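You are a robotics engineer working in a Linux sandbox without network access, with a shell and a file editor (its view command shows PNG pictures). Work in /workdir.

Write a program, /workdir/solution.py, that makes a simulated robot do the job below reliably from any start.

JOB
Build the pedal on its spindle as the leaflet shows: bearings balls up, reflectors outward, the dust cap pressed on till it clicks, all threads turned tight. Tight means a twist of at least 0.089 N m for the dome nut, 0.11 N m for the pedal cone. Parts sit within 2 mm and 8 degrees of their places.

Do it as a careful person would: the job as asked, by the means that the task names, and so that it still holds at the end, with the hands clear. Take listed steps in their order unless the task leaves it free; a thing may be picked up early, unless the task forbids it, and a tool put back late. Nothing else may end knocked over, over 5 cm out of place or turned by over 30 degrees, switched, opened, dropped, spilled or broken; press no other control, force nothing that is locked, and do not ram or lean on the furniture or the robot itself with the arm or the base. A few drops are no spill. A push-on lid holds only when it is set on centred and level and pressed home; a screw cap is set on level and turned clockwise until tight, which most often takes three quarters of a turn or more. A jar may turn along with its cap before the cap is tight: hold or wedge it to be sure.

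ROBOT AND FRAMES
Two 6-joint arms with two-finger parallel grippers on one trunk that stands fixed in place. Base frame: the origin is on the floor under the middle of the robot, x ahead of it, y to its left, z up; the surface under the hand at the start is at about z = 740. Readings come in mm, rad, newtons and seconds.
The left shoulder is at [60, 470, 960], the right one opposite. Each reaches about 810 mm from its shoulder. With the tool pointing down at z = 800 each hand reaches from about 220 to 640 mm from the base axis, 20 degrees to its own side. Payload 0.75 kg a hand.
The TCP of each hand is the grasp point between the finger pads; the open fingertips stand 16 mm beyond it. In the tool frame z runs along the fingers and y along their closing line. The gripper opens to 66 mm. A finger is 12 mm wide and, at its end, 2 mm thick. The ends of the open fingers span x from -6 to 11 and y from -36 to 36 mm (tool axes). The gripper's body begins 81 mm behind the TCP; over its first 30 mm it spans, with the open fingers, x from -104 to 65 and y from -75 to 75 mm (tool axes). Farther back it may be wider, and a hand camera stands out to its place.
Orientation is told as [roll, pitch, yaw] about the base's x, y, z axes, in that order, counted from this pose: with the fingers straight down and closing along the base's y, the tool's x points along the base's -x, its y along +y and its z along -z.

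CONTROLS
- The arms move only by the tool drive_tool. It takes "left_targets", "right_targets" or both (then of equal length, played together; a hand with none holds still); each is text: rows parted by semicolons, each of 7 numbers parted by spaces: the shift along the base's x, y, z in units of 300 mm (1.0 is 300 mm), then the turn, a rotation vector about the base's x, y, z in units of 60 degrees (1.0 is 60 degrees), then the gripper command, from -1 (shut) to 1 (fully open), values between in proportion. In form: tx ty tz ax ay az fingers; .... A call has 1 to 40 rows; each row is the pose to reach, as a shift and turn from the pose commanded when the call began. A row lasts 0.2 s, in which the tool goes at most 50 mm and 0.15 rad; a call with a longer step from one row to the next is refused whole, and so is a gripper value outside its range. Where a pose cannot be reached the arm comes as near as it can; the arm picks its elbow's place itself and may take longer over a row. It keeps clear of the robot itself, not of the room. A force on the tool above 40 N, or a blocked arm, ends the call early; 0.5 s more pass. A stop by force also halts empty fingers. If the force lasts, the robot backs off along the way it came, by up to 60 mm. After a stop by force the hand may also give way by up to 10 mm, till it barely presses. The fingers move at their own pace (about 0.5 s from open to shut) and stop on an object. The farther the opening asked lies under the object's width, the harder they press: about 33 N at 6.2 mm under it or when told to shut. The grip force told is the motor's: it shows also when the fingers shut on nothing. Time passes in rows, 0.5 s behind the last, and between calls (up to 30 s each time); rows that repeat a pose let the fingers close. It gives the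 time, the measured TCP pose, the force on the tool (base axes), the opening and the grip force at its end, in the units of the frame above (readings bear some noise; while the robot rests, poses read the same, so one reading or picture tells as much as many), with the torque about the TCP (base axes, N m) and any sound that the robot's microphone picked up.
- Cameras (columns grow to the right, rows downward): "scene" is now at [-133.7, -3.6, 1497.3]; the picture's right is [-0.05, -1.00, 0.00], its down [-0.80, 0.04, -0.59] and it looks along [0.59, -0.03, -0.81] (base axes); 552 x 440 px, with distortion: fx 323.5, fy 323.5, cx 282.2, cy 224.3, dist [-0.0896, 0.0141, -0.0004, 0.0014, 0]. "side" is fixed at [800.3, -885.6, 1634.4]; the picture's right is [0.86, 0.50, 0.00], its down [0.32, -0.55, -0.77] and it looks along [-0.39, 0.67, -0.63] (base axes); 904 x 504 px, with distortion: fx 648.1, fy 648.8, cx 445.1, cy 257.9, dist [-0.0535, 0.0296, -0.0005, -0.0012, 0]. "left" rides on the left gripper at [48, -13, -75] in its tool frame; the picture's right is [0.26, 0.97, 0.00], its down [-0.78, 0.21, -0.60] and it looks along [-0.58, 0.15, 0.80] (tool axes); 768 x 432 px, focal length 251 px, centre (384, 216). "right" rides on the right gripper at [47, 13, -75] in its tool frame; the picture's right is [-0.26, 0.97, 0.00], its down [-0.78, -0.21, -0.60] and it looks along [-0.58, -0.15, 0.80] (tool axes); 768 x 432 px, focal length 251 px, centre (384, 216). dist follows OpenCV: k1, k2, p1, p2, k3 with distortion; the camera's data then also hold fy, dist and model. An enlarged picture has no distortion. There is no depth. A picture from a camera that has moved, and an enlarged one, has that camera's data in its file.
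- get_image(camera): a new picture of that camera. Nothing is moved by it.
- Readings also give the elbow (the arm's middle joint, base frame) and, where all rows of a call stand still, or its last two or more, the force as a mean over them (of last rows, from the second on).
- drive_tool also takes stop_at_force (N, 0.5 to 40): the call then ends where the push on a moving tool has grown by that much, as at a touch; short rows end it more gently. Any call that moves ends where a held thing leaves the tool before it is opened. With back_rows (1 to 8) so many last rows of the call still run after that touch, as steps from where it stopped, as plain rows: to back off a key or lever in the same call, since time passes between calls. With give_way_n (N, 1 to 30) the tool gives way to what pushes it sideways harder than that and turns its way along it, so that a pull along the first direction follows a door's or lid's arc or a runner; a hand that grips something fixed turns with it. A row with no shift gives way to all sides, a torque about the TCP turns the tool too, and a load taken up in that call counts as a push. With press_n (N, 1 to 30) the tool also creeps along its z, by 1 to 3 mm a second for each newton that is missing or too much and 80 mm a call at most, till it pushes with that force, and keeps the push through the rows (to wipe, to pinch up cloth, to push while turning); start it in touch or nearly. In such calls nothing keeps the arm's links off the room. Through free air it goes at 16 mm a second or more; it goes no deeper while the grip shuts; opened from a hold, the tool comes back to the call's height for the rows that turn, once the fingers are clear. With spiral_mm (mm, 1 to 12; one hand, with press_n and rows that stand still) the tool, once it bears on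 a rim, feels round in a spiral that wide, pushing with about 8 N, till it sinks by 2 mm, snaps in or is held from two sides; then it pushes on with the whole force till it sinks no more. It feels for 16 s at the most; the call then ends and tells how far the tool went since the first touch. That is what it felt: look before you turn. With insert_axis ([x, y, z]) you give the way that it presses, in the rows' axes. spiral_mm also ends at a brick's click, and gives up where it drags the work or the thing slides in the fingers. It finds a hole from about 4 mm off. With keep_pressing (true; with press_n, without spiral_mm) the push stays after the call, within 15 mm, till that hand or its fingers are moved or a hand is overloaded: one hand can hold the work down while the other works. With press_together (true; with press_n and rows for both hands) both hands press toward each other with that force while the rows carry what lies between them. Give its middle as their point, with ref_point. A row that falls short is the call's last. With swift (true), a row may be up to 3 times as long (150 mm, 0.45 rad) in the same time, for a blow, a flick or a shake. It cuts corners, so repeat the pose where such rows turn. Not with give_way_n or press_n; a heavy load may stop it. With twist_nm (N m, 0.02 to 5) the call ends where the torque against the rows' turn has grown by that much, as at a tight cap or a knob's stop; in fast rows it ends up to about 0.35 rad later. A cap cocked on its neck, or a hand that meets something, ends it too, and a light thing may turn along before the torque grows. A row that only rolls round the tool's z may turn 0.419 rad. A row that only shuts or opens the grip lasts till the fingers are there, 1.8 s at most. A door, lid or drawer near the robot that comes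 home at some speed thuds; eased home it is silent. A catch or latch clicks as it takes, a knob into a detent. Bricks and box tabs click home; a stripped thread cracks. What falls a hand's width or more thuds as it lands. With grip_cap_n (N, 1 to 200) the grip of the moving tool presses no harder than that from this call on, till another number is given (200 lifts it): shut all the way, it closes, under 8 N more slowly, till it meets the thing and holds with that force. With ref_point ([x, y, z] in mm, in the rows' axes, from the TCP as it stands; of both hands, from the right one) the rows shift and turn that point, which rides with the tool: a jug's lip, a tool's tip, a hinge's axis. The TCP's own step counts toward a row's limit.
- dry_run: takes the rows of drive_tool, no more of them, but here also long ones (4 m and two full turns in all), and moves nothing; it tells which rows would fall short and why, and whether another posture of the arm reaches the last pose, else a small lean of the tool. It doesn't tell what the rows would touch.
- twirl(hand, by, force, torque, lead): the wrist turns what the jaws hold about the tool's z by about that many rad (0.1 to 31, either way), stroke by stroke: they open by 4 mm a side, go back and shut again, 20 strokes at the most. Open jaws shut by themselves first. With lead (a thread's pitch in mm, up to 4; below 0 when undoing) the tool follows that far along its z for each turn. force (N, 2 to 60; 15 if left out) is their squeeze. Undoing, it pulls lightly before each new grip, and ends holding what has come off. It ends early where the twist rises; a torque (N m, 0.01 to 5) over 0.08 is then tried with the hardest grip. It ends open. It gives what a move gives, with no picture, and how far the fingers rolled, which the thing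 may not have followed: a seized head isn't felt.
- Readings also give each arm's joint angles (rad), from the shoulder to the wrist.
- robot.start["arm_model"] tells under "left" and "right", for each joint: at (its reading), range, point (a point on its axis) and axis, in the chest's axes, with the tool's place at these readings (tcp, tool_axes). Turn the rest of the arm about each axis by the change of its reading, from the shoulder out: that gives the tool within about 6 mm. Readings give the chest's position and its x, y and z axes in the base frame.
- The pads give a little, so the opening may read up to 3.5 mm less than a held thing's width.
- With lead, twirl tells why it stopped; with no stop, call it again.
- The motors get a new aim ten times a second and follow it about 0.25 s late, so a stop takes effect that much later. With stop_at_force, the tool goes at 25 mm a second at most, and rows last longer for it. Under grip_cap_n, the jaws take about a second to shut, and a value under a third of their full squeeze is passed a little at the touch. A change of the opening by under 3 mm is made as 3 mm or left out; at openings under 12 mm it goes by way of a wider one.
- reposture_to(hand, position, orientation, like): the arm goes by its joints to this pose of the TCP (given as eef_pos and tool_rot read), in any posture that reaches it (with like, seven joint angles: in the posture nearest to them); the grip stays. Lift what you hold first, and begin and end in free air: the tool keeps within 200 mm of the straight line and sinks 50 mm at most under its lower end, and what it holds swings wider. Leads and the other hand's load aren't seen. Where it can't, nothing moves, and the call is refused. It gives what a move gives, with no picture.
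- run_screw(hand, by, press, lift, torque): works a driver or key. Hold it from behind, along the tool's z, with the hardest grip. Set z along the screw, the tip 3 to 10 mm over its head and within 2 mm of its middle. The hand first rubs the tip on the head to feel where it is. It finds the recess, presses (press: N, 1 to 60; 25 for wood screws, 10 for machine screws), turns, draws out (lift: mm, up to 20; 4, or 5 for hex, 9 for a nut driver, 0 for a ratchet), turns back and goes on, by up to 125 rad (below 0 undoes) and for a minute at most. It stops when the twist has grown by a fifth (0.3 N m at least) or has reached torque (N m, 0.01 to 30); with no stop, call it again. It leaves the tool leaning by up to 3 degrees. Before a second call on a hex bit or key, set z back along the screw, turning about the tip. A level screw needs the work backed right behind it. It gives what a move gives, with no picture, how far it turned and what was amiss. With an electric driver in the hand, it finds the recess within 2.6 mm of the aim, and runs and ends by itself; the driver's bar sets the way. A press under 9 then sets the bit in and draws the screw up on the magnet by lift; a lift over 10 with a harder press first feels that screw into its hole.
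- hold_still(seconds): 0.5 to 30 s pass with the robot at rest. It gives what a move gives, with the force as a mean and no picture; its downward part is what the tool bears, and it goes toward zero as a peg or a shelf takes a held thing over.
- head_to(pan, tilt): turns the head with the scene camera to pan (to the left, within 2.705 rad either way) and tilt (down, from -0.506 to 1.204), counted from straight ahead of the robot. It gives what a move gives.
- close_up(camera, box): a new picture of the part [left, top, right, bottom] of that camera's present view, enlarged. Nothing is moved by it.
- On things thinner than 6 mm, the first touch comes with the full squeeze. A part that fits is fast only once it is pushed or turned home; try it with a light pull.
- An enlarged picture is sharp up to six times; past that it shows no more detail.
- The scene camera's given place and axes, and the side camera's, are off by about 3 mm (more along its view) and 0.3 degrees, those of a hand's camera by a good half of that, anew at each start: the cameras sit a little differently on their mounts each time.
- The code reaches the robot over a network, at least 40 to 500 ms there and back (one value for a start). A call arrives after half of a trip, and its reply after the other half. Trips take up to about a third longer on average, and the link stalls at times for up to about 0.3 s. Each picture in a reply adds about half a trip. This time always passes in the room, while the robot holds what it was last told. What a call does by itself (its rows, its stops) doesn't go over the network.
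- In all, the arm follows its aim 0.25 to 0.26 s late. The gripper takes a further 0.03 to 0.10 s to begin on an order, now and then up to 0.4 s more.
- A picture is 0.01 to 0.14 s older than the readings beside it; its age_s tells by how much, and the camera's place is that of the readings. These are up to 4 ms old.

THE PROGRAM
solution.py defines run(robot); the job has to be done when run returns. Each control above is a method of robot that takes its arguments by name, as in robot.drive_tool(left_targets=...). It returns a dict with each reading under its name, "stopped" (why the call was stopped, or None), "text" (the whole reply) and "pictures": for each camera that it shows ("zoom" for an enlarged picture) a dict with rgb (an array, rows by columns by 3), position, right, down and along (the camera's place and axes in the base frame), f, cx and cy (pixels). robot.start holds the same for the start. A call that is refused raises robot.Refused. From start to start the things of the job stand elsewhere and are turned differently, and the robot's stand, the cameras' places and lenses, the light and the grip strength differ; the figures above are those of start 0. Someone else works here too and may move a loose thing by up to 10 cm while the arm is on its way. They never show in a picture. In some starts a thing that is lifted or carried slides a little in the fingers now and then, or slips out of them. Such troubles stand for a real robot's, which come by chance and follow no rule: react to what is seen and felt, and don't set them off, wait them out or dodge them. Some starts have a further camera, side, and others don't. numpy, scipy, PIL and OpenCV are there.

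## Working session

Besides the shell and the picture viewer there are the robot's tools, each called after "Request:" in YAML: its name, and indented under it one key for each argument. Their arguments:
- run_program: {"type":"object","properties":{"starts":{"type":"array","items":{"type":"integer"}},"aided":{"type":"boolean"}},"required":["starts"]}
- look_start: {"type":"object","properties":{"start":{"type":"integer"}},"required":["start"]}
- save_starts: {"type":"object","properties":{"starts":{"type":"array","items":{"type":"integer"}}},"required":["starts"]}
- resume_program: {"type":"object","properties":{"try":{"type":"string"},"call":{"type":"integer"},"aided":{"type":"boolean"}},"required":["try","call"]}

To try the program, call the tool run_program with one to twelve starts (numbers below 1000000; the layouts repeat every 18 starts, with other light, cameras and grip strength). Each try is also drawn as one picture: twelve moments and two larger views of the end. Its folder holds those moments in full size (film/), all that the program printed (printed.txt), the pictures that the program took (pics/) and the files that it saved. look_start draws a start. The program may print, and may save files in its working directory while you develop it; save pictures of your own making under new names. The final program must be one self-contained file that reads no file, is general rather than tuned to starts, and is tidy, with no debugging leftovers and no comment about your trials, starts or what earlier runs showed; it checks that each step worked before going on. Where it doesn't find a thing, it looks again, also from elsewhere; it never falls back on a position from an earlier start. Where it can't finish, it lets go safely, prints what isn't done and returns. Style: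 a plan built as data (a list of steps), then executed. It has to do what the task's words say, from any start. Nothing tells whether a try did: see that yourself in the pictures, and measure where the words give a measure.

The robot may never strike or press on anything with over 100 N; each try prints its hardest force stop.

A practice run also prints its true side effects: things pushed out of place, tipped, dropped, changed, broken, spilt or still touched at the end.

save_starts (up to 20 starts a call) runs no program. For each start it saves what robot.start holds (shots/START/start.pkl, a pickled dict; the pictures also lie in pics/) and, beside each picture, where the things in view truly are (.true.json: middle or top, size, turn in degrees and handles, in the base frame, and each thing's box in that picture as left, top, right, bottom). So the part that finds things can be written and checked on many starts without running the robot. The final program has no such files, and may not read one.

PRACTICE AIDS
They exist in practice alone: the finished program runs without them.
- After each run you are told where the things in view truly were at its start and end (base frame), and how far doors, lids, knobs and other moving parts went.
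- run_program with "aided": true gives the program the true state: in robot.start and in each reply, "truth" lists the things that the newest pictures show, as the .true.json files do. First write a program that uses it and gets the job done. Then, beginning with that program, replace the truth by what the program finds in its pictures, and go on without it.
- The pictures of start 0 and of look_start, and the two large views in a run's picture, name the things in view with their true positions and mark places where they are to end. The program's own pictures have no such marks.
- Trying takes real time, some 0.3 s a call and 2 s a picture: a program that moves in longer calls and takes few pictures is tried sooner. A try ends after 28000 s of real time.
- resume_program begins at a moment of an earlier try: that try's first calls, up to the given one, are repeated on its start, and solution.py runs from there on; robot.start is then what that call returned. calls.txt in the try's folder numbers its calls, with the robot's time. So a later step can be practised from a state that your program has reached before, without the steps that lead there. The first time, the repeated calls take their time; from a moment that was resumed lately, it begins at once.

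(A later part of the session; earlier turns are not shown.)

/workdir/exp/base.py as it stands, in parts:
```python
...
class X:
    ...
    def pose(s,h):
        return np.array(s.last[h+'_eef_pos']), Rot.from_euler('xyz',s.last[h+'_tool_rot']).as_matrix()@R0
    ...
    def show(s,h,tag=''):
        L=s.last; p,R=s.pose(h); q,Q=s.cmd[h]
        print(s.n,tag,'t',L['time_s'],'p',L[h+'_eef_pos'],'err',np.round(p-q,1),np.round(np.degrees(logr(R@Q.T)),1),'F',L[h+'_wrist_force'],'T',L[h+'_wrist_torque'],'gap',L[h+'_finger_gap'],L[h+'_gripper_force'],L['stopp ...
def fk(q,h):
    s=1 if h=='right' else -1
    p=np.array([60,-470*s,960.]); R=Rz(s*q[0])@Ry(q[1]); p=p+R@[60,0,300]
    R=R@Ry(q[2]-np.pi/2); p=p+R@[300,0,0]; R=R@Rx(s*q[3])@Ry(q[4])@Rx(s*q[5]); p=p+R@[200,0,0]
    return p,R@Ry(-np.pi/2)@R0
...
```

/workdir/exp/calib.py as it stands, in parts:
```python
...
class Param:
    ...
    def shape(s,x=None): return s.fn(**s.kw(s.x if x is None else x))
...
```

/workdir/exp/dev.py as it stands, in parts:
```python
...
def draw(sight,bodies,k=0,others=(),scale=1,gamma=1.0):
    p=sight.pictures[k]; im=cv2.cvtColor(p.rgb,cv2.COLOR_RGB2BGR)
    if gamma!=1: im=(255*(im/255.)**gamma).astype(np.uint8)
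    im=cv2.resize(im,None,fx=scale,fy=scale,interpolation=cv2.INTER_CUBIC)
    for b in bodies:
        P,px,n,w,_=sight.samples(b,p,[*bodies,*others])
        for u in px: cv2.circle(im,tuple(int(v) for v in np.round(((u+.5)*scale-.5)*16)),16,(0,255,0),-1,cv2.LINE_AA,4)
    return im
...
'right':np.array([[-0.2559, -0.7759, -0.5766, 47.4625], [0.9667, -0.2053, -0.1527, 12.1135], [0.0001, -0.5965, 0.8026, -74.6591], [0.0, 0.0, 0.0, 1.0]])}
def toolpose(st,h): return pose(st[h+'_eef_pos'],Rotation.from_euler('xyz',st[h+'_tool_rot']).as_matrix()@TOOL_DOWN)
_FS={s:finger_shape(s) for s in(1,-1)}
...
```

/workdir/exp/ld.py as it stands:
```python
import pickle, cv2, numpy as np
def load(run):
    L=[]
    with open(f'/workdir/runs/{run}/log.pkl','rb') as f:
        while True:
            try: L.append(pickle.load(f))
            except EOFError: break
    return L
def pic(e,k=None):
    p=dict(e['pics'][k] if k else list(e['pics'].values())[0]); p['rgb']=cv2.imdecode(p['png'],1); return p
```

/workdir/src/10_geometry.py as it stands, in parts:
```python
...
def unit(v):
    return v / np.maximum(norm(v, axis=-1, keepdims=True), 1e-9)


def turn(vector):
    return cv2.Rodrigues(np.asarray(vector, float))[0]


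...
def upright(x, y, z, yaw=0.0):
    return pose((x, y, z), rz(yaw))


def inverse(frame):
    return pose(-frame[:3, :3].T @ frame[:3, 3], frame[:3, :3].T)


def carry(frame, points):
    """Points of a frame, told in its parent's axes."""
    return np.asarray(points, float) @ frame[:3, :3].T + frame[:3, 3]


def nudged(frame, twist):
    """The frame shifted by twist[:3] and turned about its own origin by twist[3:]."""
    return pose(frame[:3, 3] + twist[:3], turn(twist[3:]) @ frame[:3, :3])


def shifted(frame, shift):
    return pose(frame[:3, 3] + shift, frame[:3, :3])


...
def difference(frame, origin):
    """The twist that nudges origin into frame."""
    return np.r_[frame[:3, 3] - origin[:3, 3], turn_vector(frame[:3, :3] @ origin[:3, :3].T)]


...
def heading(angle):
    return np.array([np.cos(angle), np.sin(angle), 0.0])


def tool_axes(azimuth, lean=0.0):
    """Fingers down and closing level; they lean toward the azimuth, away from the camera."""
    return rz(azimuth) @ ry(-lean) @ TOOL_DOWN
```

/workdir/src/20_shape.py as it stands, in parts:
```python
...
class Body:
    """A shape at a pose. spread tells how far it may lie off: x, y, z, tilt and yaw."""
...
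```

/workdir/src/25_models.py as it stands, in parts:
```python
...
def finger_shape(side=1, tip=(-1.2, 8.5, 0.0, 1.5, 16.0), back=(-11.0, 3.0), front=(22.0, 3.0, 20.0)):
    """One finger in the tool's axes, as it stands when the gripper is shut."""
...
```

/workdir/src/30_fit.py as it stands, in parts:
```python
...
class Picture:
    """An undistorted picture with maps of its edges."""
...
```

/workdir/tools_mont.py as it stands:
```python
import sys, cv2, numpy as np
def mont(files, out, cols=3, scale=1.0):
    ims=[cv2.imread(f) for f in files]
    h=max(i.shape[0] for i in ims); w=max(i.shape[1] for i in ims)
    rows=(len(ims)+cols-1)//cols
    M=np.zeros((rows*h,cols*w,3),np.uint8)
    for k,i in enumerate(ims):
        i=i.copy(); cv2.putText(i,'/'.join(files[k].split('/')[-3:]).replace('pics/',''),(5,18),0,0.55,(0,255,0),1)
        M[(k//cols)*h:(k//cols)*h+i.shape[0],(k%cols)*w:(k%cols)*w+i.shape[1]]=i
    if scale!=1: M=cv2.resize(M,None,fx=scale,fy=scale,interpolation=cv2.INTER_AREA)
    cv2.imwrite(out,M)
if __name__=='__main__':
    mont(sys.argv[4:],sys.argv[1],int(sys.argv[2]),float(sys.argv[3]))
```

```bash
cd /workdir && cat > src/40_arm.py <<'EOF'
# ---------------------------------------------------------------- the arms

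FLANGE = ry(-np.pi / 2) @ TOOL_DOWN
JOINT_LOW = np.array([-2.6, -1.2, 0.62, -1.5, 0.35, -2.85])
JOINT_HIGH = np.array([2.6, 1.16, 2.7, 1.5, 2.1, 2.85])
FULL_OPENING = 66.0
FINGER_TIP = 16.0
FINGERS = {side: finger_shape(side) for side in (1, -1)}


class Trouble(Exception):
    """A step did not go as it should."""


class Linkage:
    """An arm's geometry, and a filter that learns how the real hand strays from the one it reads."""

    # joint offsets, sag under load, twist of the hand, shift of the table, twist at this posture
    SPREAD = np.r_[[0.025] * 6, [0.02] * 4, [1.5] * 3, [0.01] * 3, [4] * 3, [0.8] * 3, [0.005] * 3]

    def __init__(self, shoulder):
        self.shoulder = np.array(shoulder, float)
        self.errors = np.zeros(len(self.SPREAD))
        self.doubt = np.diag(self.SPREAD ** 2)
        self.posture = np.zeros(6)

    def forward(self, q):
        upper = rz(q[0]) @ ry(q[1])
        fore = upper @ ry(q[2] - np.pi / 2)
        hand = fore @ rx(q[3]) @ ry(q[4]) @ rx(q[5])
        return pose(self.shoulder + upper @ [60, 0, 300] + 300 * fore[:, 0] + 200 * hand[:, 0], hand @ FLANGE)

    def wrist(self, frame):
        return frame[:3, 3] - 200 * frame[:3, 2] - self.shoulder

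    def joints(self, frame):
        wrist, upper = self.wrist(frame), np.hypot(60, 300)
        span, waist = norm(wrist), np.arctan2(wrist[1], wrist[0])
        rise = np.arcsin(wrist[2] / span)
        upper_rise = rise + np.arccos(min(1, (upper ** 2 + span ** 2 - 300 ** 2) / (2 * upper * span)))
        fore_rise = rise - np.arccos(min(1, (300 ** 2 + span ** 2 - upper ** 2) / (600 * span)))
        lift = np.arctan2(300, 60) - upper_rise
        m = (rz(waist) @ ry(-fore_rise)).T @ frame[:3, :3] @ FLANGE.T
        return np.array([waist, lift, np.pi / 2 - fore_rise - lift, np.arctan2(m[1, 0], -m[2, 0]),
                         np.arccos(np.clip(m[0, 0], -1, 1)), np.arctan2(m[0, 1], m[0, 2])])

    def jacobian(self, q, point=(0, 0, 0)):
        """The twist of a point of the hand for each joint's turn."""
        upper = rz(q[0]) @ ry(q[1])
        fore = upper @ ry(q[2] - np.pi / 2)
        hand, elbow = self.forward(q), self.shoulder + upper @ [60, 0, 300]
        axes = np.array([UP, upper[:, 1], upper[:, 1], fore[:, 0], fore @ rx(q[3])[:, 1], hand[:3, 2]])
        pivots = np.array([self.shoulder] * 2 + [elbow] + [elbow + 300 * fore[:, 0]] * 3)
        return np.c_[np.cross(axes, carry(hand, point) - pivots), axes].T

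    def loads(self, q):
        """How hard gravity pulls at each joint, from about -1 to 1."""
        return -self.jacobian(q, (0, 0, -100))[2] / [500, 500, 300, 100, 100, 100]

    def real(self, told, errors=None):
        e = self.errors if errors is None else errors
        q = self.joints(told)
        bent = self.forward(q + e[:6] + np.r_[0, e[6:10], 0] * self.loads(q)) @ inverse(self.forward(q)) @ told
        return nudged(shifted(bent @ nudged(np.eye(4), e[10:16]), e[16:19]), e[19:])

    def to_tell(self, real):
        told = real
        for _ in range(4):
            told = nudged(told, difference(real, self.real(told)))
        return told

    def _rates(self, told):
        here = self.real(told)
        return np.array([difference(self.real(told, self.errors + step), here) for step in np.diag(self.SPREAD / 100)]).T * 100 / self.SPREAD

    def foresee(self, told):
        """The real pose, and its covariance, after the arm has come to this reading."""
        q = self.joints(told)
        kept = np.r_[np.ones(19), np.full(6, np.exp(-0.05 - norm(q - self.posture)))]
        self.errors, self.posture = self.errors * kept, q
        self.doubt = self.doubt * np.outer(kept, kept) + np.diag((1 - kept ** 2) * self.SPREAD ** 2)
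        rates = self._rates(told)
        return self.real(told), rates @ self.doubt @ rates.T

    def learn(self, told, real, covariance):
        before = self.errors
        for _ in range(2):
            rates = self._rates(told)
            gain = self.doubt @ rates.T @ np.linalg.inv(rates @ self.doubt @ rates.T + covariance)
            self.errors = before + gain @ (difference(real, self.real(told)) + rates @ (self.errors - before))
        self.doubt = self.doubt - gain @ rates @ self.doubt

    def margin(self, real):
        """How far the joints stay from their limits when the hand is at this pose."""
        q = self.joints(self.to_tell(real))
        return min(np.min(q - JOINT_LOW), np.min(JOINT_HIGH - q))

    def eased(self, told, limit=590.0):
        """The pose, leant about the fingers as far as the arm needs to reach it."""
        for _ in range(40):
            wrist = self.wrist(told)
            if norm(wrist) <= limit + 0.5:
                break
            told = nudged(told, np.r_[0, 0, 0, unit(np.cross(told[:3, 2], wrist)) * min(0.1, (norm(wrist) - limit) / 200)])
        return told


class Arm:
    """Moves one arm. Its joints stick within a band about their aim, which each move allows for."""

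    def __init__(self, robot, name):
        self.robot, self.name, self.side = robot, name, 1 if name == "left" else -1
        self.linkage = Linkage((60, 470 * self.side, 960))
        self.reply = robot.start
        self.command = self.told
        self.told_mount = inverse(self.told) @ Picture(robot.start["pictures"][name]).told
        self.mount = self.told_mount
        self.opening = FULL_OPENING
        self.bias = np.zeros((2, 6))
        self.load = None

    def read(self, key):
        return np.array(self.reply[f"{self.name}_{key}"], float)

    @property
    def told(self):
        return pose(self.read("eef_pos"), Rotation.from_euler("xyz", self.read("tool_rot")).as_matrix() @ TOOL_DOWN)

    @property
    def q(self):
        return self.linkage.joints(self.told)

    @property
    def hand(self):
        return self.linkage.real(self.told)

    @property
    def gap(self):
        return float(self.read("finger_gap"))

    def fingers(self, gap=None):
        return [Body(shape, pose((0, side * (self.gap if gap is None else gap) / 2, 0))) for side, shape in FINGERS.items()]

    def park(self):
        self.command = pose((300, 480 * self.side, 1010), TOOL_DOWN)
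        self.reply = self.robot.reposture_to(hand=self.name, position=list(self.command[:3, 3]), orientation=[0, 0, 0])

    def drive(self, frames, **options):
        """Commands these poses in turn, and tells why the arm stopped early, if it did."""
        dense, last = [], self.command
        for frame in frames:
            step = difference(frame, last)
            count = int(max(norm(step[:3]) / 49, norm(step[3:]) / 0.147)) + 1
            dense += [nudged(last, step * (k + 1) / count) for k in range(count)]
            last = frame
        for first in range(0, len(dense), 40):
            chunk = dense[first:first + 40]
            rows = [[*difference(frame, self.command) / np.repeat([300, 60 * DEG], 3), 2 * self.opening / FULL_OPENING - 1] for frame in chunk]
            text = "; ".join(" ".join(f"{value:.6f}" for value in row) for row in rows)
            self.reply = self.robot.drive_tool(**{f"{self.name}_targets": text}, **options)
            self.command = self.told if "now the measured one" in self.reply["text"] else chunk[-1]
            if self.reply["stopped"]:
                return self.reply["stopped"]
        return None

    def lags(self, q):
        """How far each joint stands from its aim while it turns back (first row) and forward."""
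        loads = self.linkage.loads(q)
        middle = loads * [0, 0.028, 0.006, 0.004, 0.004, 0]
        half = [0.0022, 0.005, 0.009, 0.004, 0.0045, 0.0035] + abs(loads) * [0, 0.017, 0, 0, 0, 0]
        return middle + np.outer([1, -1], half) + self.bias

    def follow(self, path, free=True, **options):
        """Takes the joints along the path. A joint that is to stay is aimed at the middle of its band."""
        path = np.vstack([self.q, path])
        ways = np.clip(np.diff(path, axis=0) / 0.0003, -1, 1)
        if len(path) > 2:
            ways = np.vstack([0.8 * ways[0], ways])
        aims = [q - (self.lags(q) * [1 - way, 1 + way]).sum(0) / 2 for q, way in zip(path[-len(ways):], ways)]
        stopped = self.drive([self.linkage.forward(q) for q in aims], **options)
        if free and not stopped:
            miss = np.clip(self.q - path[-1], -0.008, 0.008)
            self.bias = 0.97 * self.bias + 0.25 * miss * [ways[-1] == -1, ways[-1] == 1]
        return stopped

    def travel(self, *goals):
        """A quick move through free air by way of these poses."""
        linkage, path = self.linkage, [self.q]
        for goal in goals:
            start, end = path[-1], linkage.joints(linkage.eased(linkage.to_tell(goal)))
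            frames = linkage.forward(start), linkage.forward(end)
            count = int(max(norm(frames[1][:3, 3] - frames[0][:3, 3]) / 32, max(abs(end - start)) / 0.13)) + 1
            for share in np.arange(1, count + 1) / count:
                frame = linkage.forward(start + share * (end - start))
                frame[:3, 3] = frames[0][:3, 3] + share * (frames[1][:3, 3] - frames[0][:3, 3])
                path.append(linkage.joints(linkage.eased(frame, 594)))
        path.insert(-1, 0.2 * path[-2] + 0.8 * path[-1])
        return self.follow(path[1:])

    def glide(self, goal, pace=5.0, **options):
        """A slow, straight move; the pace is in mm a row."""
        start = self.hand
        way = difference(goal, start)
        count = int(max(norm(way[:3]), 150 * norm(way[3:])) / pace) + 1
        frames = [nudged(start, way * (k + 1) / count) for k in range(count)]
        return self.follow([self.linkage.joints(self.linkage.eased(self.linkage.to_tell(frame), 597)) for frame in frames], **options)

    def miss(self, goal, point):
        """The twist about a point of the hand that would bring the hand to the goal."""
        return difference(goal @ pose(point), self.hand @ pose(point))

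    def trim(self, twist, point, tolerance, **options):
        """One small step with as few joints as will do, since each that moves adds its own scatter."""
        q = self.q
        rates, wanted = self.linkage.jacobian(q, point) / tolerance[:, None], twist / tolerance
        options_ = []
        for count in range(1, 7):
            for chosen in map(list, itertools.combinations(range(6), count)):
                step = np.zeros(6)
                step[chosen] = np.linalg.lstsq(rates[:, chosen], wanted, rcond=None)[0]
                options_.append((np.sum((rates @ step - wanted) ** 2) + 0.45 * count, step))
        return self.follow([q + min(options_, key=lambda option: option[0])[1]], **options)

    def settle(self, goal, point=(0, 0, FINGER_TIP), across=0.6, up=0.8, tilt=0.8, tries=14):
        """Steps until a point of the hand is where the goal puts it."""
        tolerance = np.array([across, across, up, tilt * DEG, tilt * DEG, 0.7 * DEG])
        for attempt in range(tries):
            twist = self.miss(goal, point)
            shares = twist / tolerance
            if max(norm(shares[:2]), abs(shares[2]), norm(shares[3:])) < 1 + 0.05 * attempt:
                return True
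            if self.trim(twist, point, tolerance):
                break
        return False

    def set_fingers(self, opening, force=200):
        self.opening = float(np.clip(opening, 0, FULL_OPENING))
        return self.drive([self.command], grip_cap_n=force)


EOF
cat > exp/harness.py <<'EOF'


# ================= development harness
import os as _os, pickle as _pickle, time as _time, sys as _sys
START = int(_os.getcwd().split('start')[-1]) if 'start' in _os.getcwd() else -1
_T0 = _time.time()
np.set_printoptions(suppress=True, linewidth=200, precision=2)
cv2.setNumThreads(1)
def say(*a):
    with open('say.txt', 'a') as f: print(f'[{Rec.n}]', *a, file=f)
class Rec:
    n = 0
    truth = []
    def __init__(s, robot):
        s._r = robot; s.start = robot.start; s.Refused = robot.Refused; s._rec('start', {}, robot.start)
    def _rec(s, name, kw, r):
        e = {k: v for k, v in r.items() if k != 'pictures'}; e.update(call=name, kw=kw, n=Rec.n, real=_time.time() - _T0, cpu=_time.process_time())
        e['pics'] = {c: {**{k: v for k, v in p.items() if k != 'rgb'}, 'png': cv2.imencode('.png', p['rgb'], [cv2.IMWRITE_PNG_COMPRESSION, 1])[1]} for c, p in r.get('pictures', {}).items()}
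        if 'truth' in r: Rec.truth = r['truth']
        with open('log.pkl', 'ab') as f: _pickle.dump(e, f)
    def __getattr__(s, name):
        def call(**kw):
            r = getattr(s._r, name)(**kw); Rec.n += 1; s._rec(name, kw, r)
            odd = [l for l in r['text'].split('\n') if not l.startswith(('left', 'right', 'time_s', 'chest', 'head'))] if name not in ('get_image', 'close_up') else []
            if odd: say('  !', name, ' | '.join(odd)[:400])
            return r
        return call
EOF
cat > build.sh <<'EOF'
#!/bin/bash
# build.sh            -> final solution.py ;  build.sh exp/x.py ... -> with the harness and these files appended
cd /workdir
if [ $# -eq 0 ]; then cat src/[0-9]*.py > solution.py; else (echo 'import os; os.environ["OPENBLAS_NUM_THREADS"]="1"'; cat src/[0-9]*.py exp/harness.py "$@") > solution.py; fi
python -c "import ast;ast.parse(open('/workdir/solution.py').read())" && wc -l solution.py
EOF
chmod +x build.sh
cat > exp/e6.py <<'EOF'
import glob,json
def run(robot):
    robot=Rec(robot); arms={h:Arm(robot,h) for h in('left','right')}
    T={}
    for f in glob.glob(f'/workdir/shots/{START%18}/pics/*.true.json'):
        for t in json.load(open(f))['things']: T[t['name']]=upright(*t['centre'][:2],749,t['yaw']*DEG)
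    mats={'right':T['blue seal']@pose((92,62,0)),'left':T['outer end plate']@pose((66,45,0))}
    for a in arms.values(): a.park()
    wide=robot.get_image(camera='scene')['pictures']['scene']; H,W=wide['rgb'].shape[:2]
    robot.close_up(camera='scene',box=[0,0,W,H])
    def zoom(cam,frame,f,c,size,P,r):
        l=carry(inverse(frame),P); u=l[:2]/l[2]*f+c; half=np.array(size)*min(0.5,r*f/l[2]/size[0]); u=np.clip(u,half,np.array(size)-half)
        return robot.close_up(camera=cam,box=[int(v) for v in(*(u-half),*(u+half))])
    p=Picture(wide)
    for P,r in((carry(mats['left'],(0,40,20)),220),(carry(mats['right'],(10,0,0)),200),(T['pedal spindle'][:3,3]+40*UP,110)):
        zoom('scene',p.told,p.f,p.centre,p.size,P,r)
    for h,a in arms.items():
        c=carry(mats[h],(0,30 if h=='left' else 0,0)); d=c-a.linkage.shoulder; az=np.arctan2(d[1],d[0])
        for k,da in enumerate((0,a.side*1.1)):
            a.travel(pose(c-heading(az+da)*(60 if k==0 else 40)+UP*190,tool_axes(az+da)))
            p=Picture(robot.get_image(camera=h)['pictures'][h])
            zoom(h,p.told,p.f,p.centre,p.size,c,220)
        for gap in (40,16):
            a.set_fingers(gap); zoom(h,p.told,p.f,p.centre,p.size,carry(a.told,(0,0,0)),60)
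        a.set_fingers(66)
        J=T['pedal spindle'][:3,3]; d=J-a.linkage.shoulder; az=np.arctan2(d[1],d[0]); spot=a.linkage.shoulder+heading(az)*min(520,norm(d[:2])); spot[2]=930
        for da in (-1.6,-0.8,0,0.8,1.6,0):
            g=pose(spot,tool_axes(az+da)); a.travel(g); n=Rec.n; e0=a.miss(g,(0,0,16))
            ok=a.settle(g,across=0.3); say(h,da,'arrive',e0*[1,1,1,57,57,57],ok,Rec.n-n,a.miss(g,(0,0,16))*[1,1,1,57,57,57])
            robot.get_image(camera=h)
        say(a.bias*1000)
        a.park()
EOF
./build.sh exp/e6.py; cd exp; python - <<'EOF'
from dev import *
import base
L=Linkage((60,-470,960)); q=np.array([.3,.5,1.2,.2,1.1,-.4]); F=L.forward(q); print(L.joints(F), F-pose(*base.fk(q,'right')))
print(abs(L.jacobian(q)-np.array([difference(L.forward(q+1e-6*e),F)/1e-6 for e in np.eye(6)]).T).max(), L.loads(q))
t=time.time(); [L.to_tell(F) for i in range(100)]; print(time.time()-t)
EOF
```

```text
943 solution.py
[ 0.3  0.5  1.2  0.2  1.1 -0.4] [[ 0. -0.  0.  0.]
 [ 0.  0.  0.  0.]
 [-0. -0.  0. -0.]
 [ 0.  0.  0.  0.]]
0.0002682014162527224 [-0.    1.06  1.1  -0.18  0.33  0.  ]
0.11316823959350586
```

Request:
run_program:
  starts: [36]
  aided: true

```text
start 36: the program ran to its end; ended at 161 s after 123 calls; force stops 0; side effects: none; picture: runs/010_start36/film.png
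truly, at the start (base frame, mm): pedal spindle middle [371.0, -68.0, 805.0], turned -86.0 degrees; blue seal middle [313.0, -188.0, 758.0], turned -95.0 degrees; pedal bearing middle [308.0, -245.0, 760.0], turned -95.0 degrees; studded end plate middle [484.0, 87.0, 789.0], turned -7.0 degrees; pedal barrel middle [431.0, 136.0, 782.0], turned 151.0 degrees; rubber tread block middle [378.0, 132.0, 782.0], turned 58.0 degrees; amber reflector middle [418.0, -334.0, 779.0], turned -95.0 degrees; rubber tread block middle [484.0, 163.0, 782.0], turned -27.0 degrees; amber reflector middle [413.0, -382.0, 779.0], turned -95.0 degrees; outer end plate middle [379.0, 280.0, 762.0], turned -99.0 degrees; pedal washer middle [303.0, -305.0, 759.0], turned -95.0 degrees; pedal washer middle [298.0, -359.0, 759.0], turned -95.0 degrees; pedal bearing middle [362.0, -305.0, 760.0], turned -95.0 degrees; dome nut middle [369.0, -272.0, 756.0], turned -50.0 degrees; dome nut middle [376.0, -228.0, 756.0], turned -180.0 degrees; pedal cone middle [358.0, -175.0, 753.0], turned 104.0 degrees
truly, at the end (base frame, mm): pedal spindle middle [371.0, -68.0, 805.0], turned -86.0 degrees; blue seal middle [313.0, -188.0, 758.0], turned -95.0 degrees; pedal bearing middle [308.0, -245.0, 760.0], turned -95.0 degrees; studded end plate middle [484.0, 87.0, 789.0], turned -7.0 degrees; pedal barrel middle [431.0, 136.0, 782.0], turned 151.0 degrees; rubber tread block middle [378.0, 132.0, 782.0], turned 58.0 degrees; amber reflector middle [418.0, -334.0, 779.0], turned -95.0 degrees; rubber tread block middle [484.0, 163.0, 782.0], turned -27.0 degrees; amber reflector middle [413.0, -382.0, 779.0], turned -95.0 degrees; outer end plate middle [379.0, 280.0, 762.0], turned -99.0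 degrees; pedal washer middle [303.0, -305.0, 759.0], turned -95.0 degrees; pedal washer middle [298.0, -359.0, 759.0], turned -95.0 degrees; pedal bearing middle [362.0, -305.0, 760.0], turned -95.0 degrees; dome nut middle [369.0, -272.0, 756.0], turned -50.0 degrees; dome nut middle [376.0, -228.0, 756.0], turned -180.0 degrees; pedal cone middle [358.0, -175.0, 753.0], turned 104.0 degrees
```

```bash
cd /workdir; R=$(ls -td runs/*/ | head -1); cat $R/say.txt; python tools_mont.py v/a.png 4 0.6 $(ls $R/pics/*.png | sed -n 5,24p)
```

```text
[21] left -1.6 arrive [ 0.07 -0.58 -0.8   0.05 -0.1  -0.15] True 2 [-0.03  0.22 -0.7   0.05 -0.1   0.13]
[31] left -0.8 arrive [ 0.79 -0.74  2.2  -0.17 -0.19  0.3 ] True 8 [ 0.   -0.41 -0.   -0.06 -0.22  0.19]
[33] left 0 arrive [-0.23 -0.13  0.2  -0.14  0.25  0.13] True 0 [-0.23 -0.13  0.2  -0.14  0.25  0.13]
[39] left 0.8 arrive [ 1.01  0.62 -0.1   0.05 -0.25  0.19] True 4 [-0.29  0.21  0.1   0.03  0.11  0.08]
[46] left 1.6 arrive [ 0.49 -0.1   0.1  -0.04 -0.16 -0.21] True 5 [-0.14  0.34  0.5   0.11 -0.07 -0.21]
[52] left 0 arrive [ 0.29 -0.52  0.6  -0.09 -0.18  0.02] True 4 [ 0.07  0.32 -0.9   0.06 -0.1   0.02]
[53] [[ 0.27  0.   -3.13 -0.07  0.45  0.7 ]
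 [-0.16 -0.54  0.08  0.07 -0.75 -0.22]]
[70] right -1.6 arrive [-0.6   0.12 -1.   -0.28  0.01 -0.09] True 4 [-0.32  0.08  0.2  -0.09  0.07 -0.09]
[86] right -0.8 arrive [-0.1  -0.   -1.2   0.    0.    0.25] False 14 [ 0.17  1.   -0.2  -0.01  0.11  0.02]
[99] right 0 arrive [-0.88 -0.07  1.    0.09 -0.07  0.25] True 11 [-0.21  0.04 -0.3   0.16  0.02 -0.09]
[112] right 0.8 arrive [ 0.07  0.31 -0.4   0.04  0.12  0.19] True 11 [-0.08 -0.01  0.3  -0.04  0.28  0.08]
[115] right 1.6 arrive [ 0.37  0.45  0.4   0.16 -0.26  0.19] True 1 [ 0.05  0.02  0.2   0.07 -0.19  0.19]
[121] right 0 arrive [-0.08  1.18  2.8   0.3  -0.08  0.08] True 4 [-0.02  0.28  0.6   0.27  0.08 -0.04]
[122] [[ 0.85 -0.09 -3.54 -0.01 -1.32  1.67]
 [ 0.13 -0.97  1.93  0.83 -2.21  0.07]]
```

View /workdir/v/a.png

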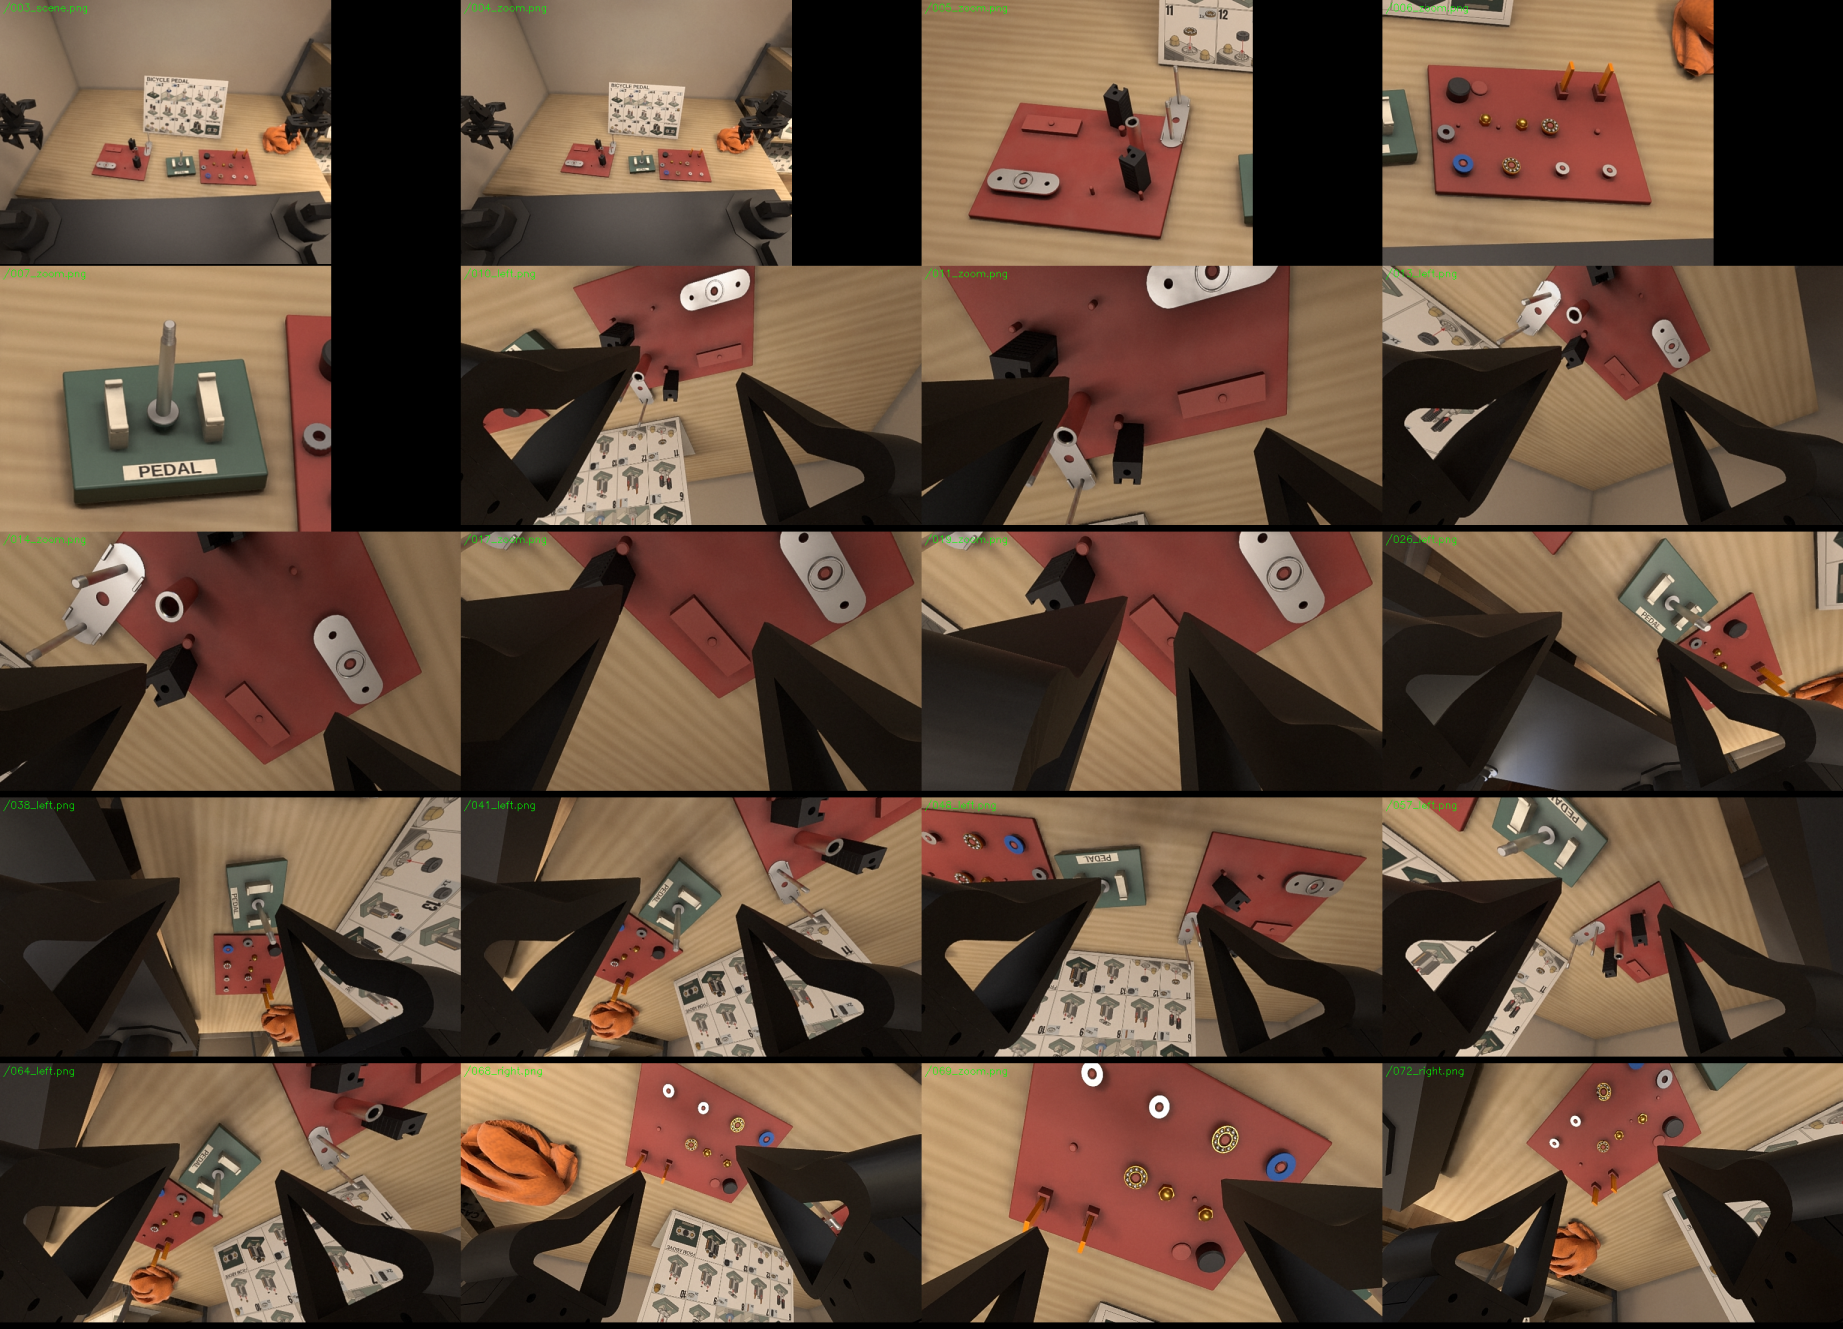

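```bash
cd /workdir; python - <<'EOF'
s=open('exp/e6.py').read()
s=s.replace("(60 if k==0 else 40)+UP*190","(30 if k==0 else 10)+UP*215")
s=s.replace("ok=a.settle(g,across=0.3);","ok=0;").replace("(-1.6,-0.8,0,0.8,1.6,0)","(-1.6,-0.8,0,0.8,1.6) if START%18 in(8,9,10,12,17) else (0,)")
open('exp/e6.py','w').write(s)
EOF
./build.sh exp/e6.py
```

```text
943 solution.py
```

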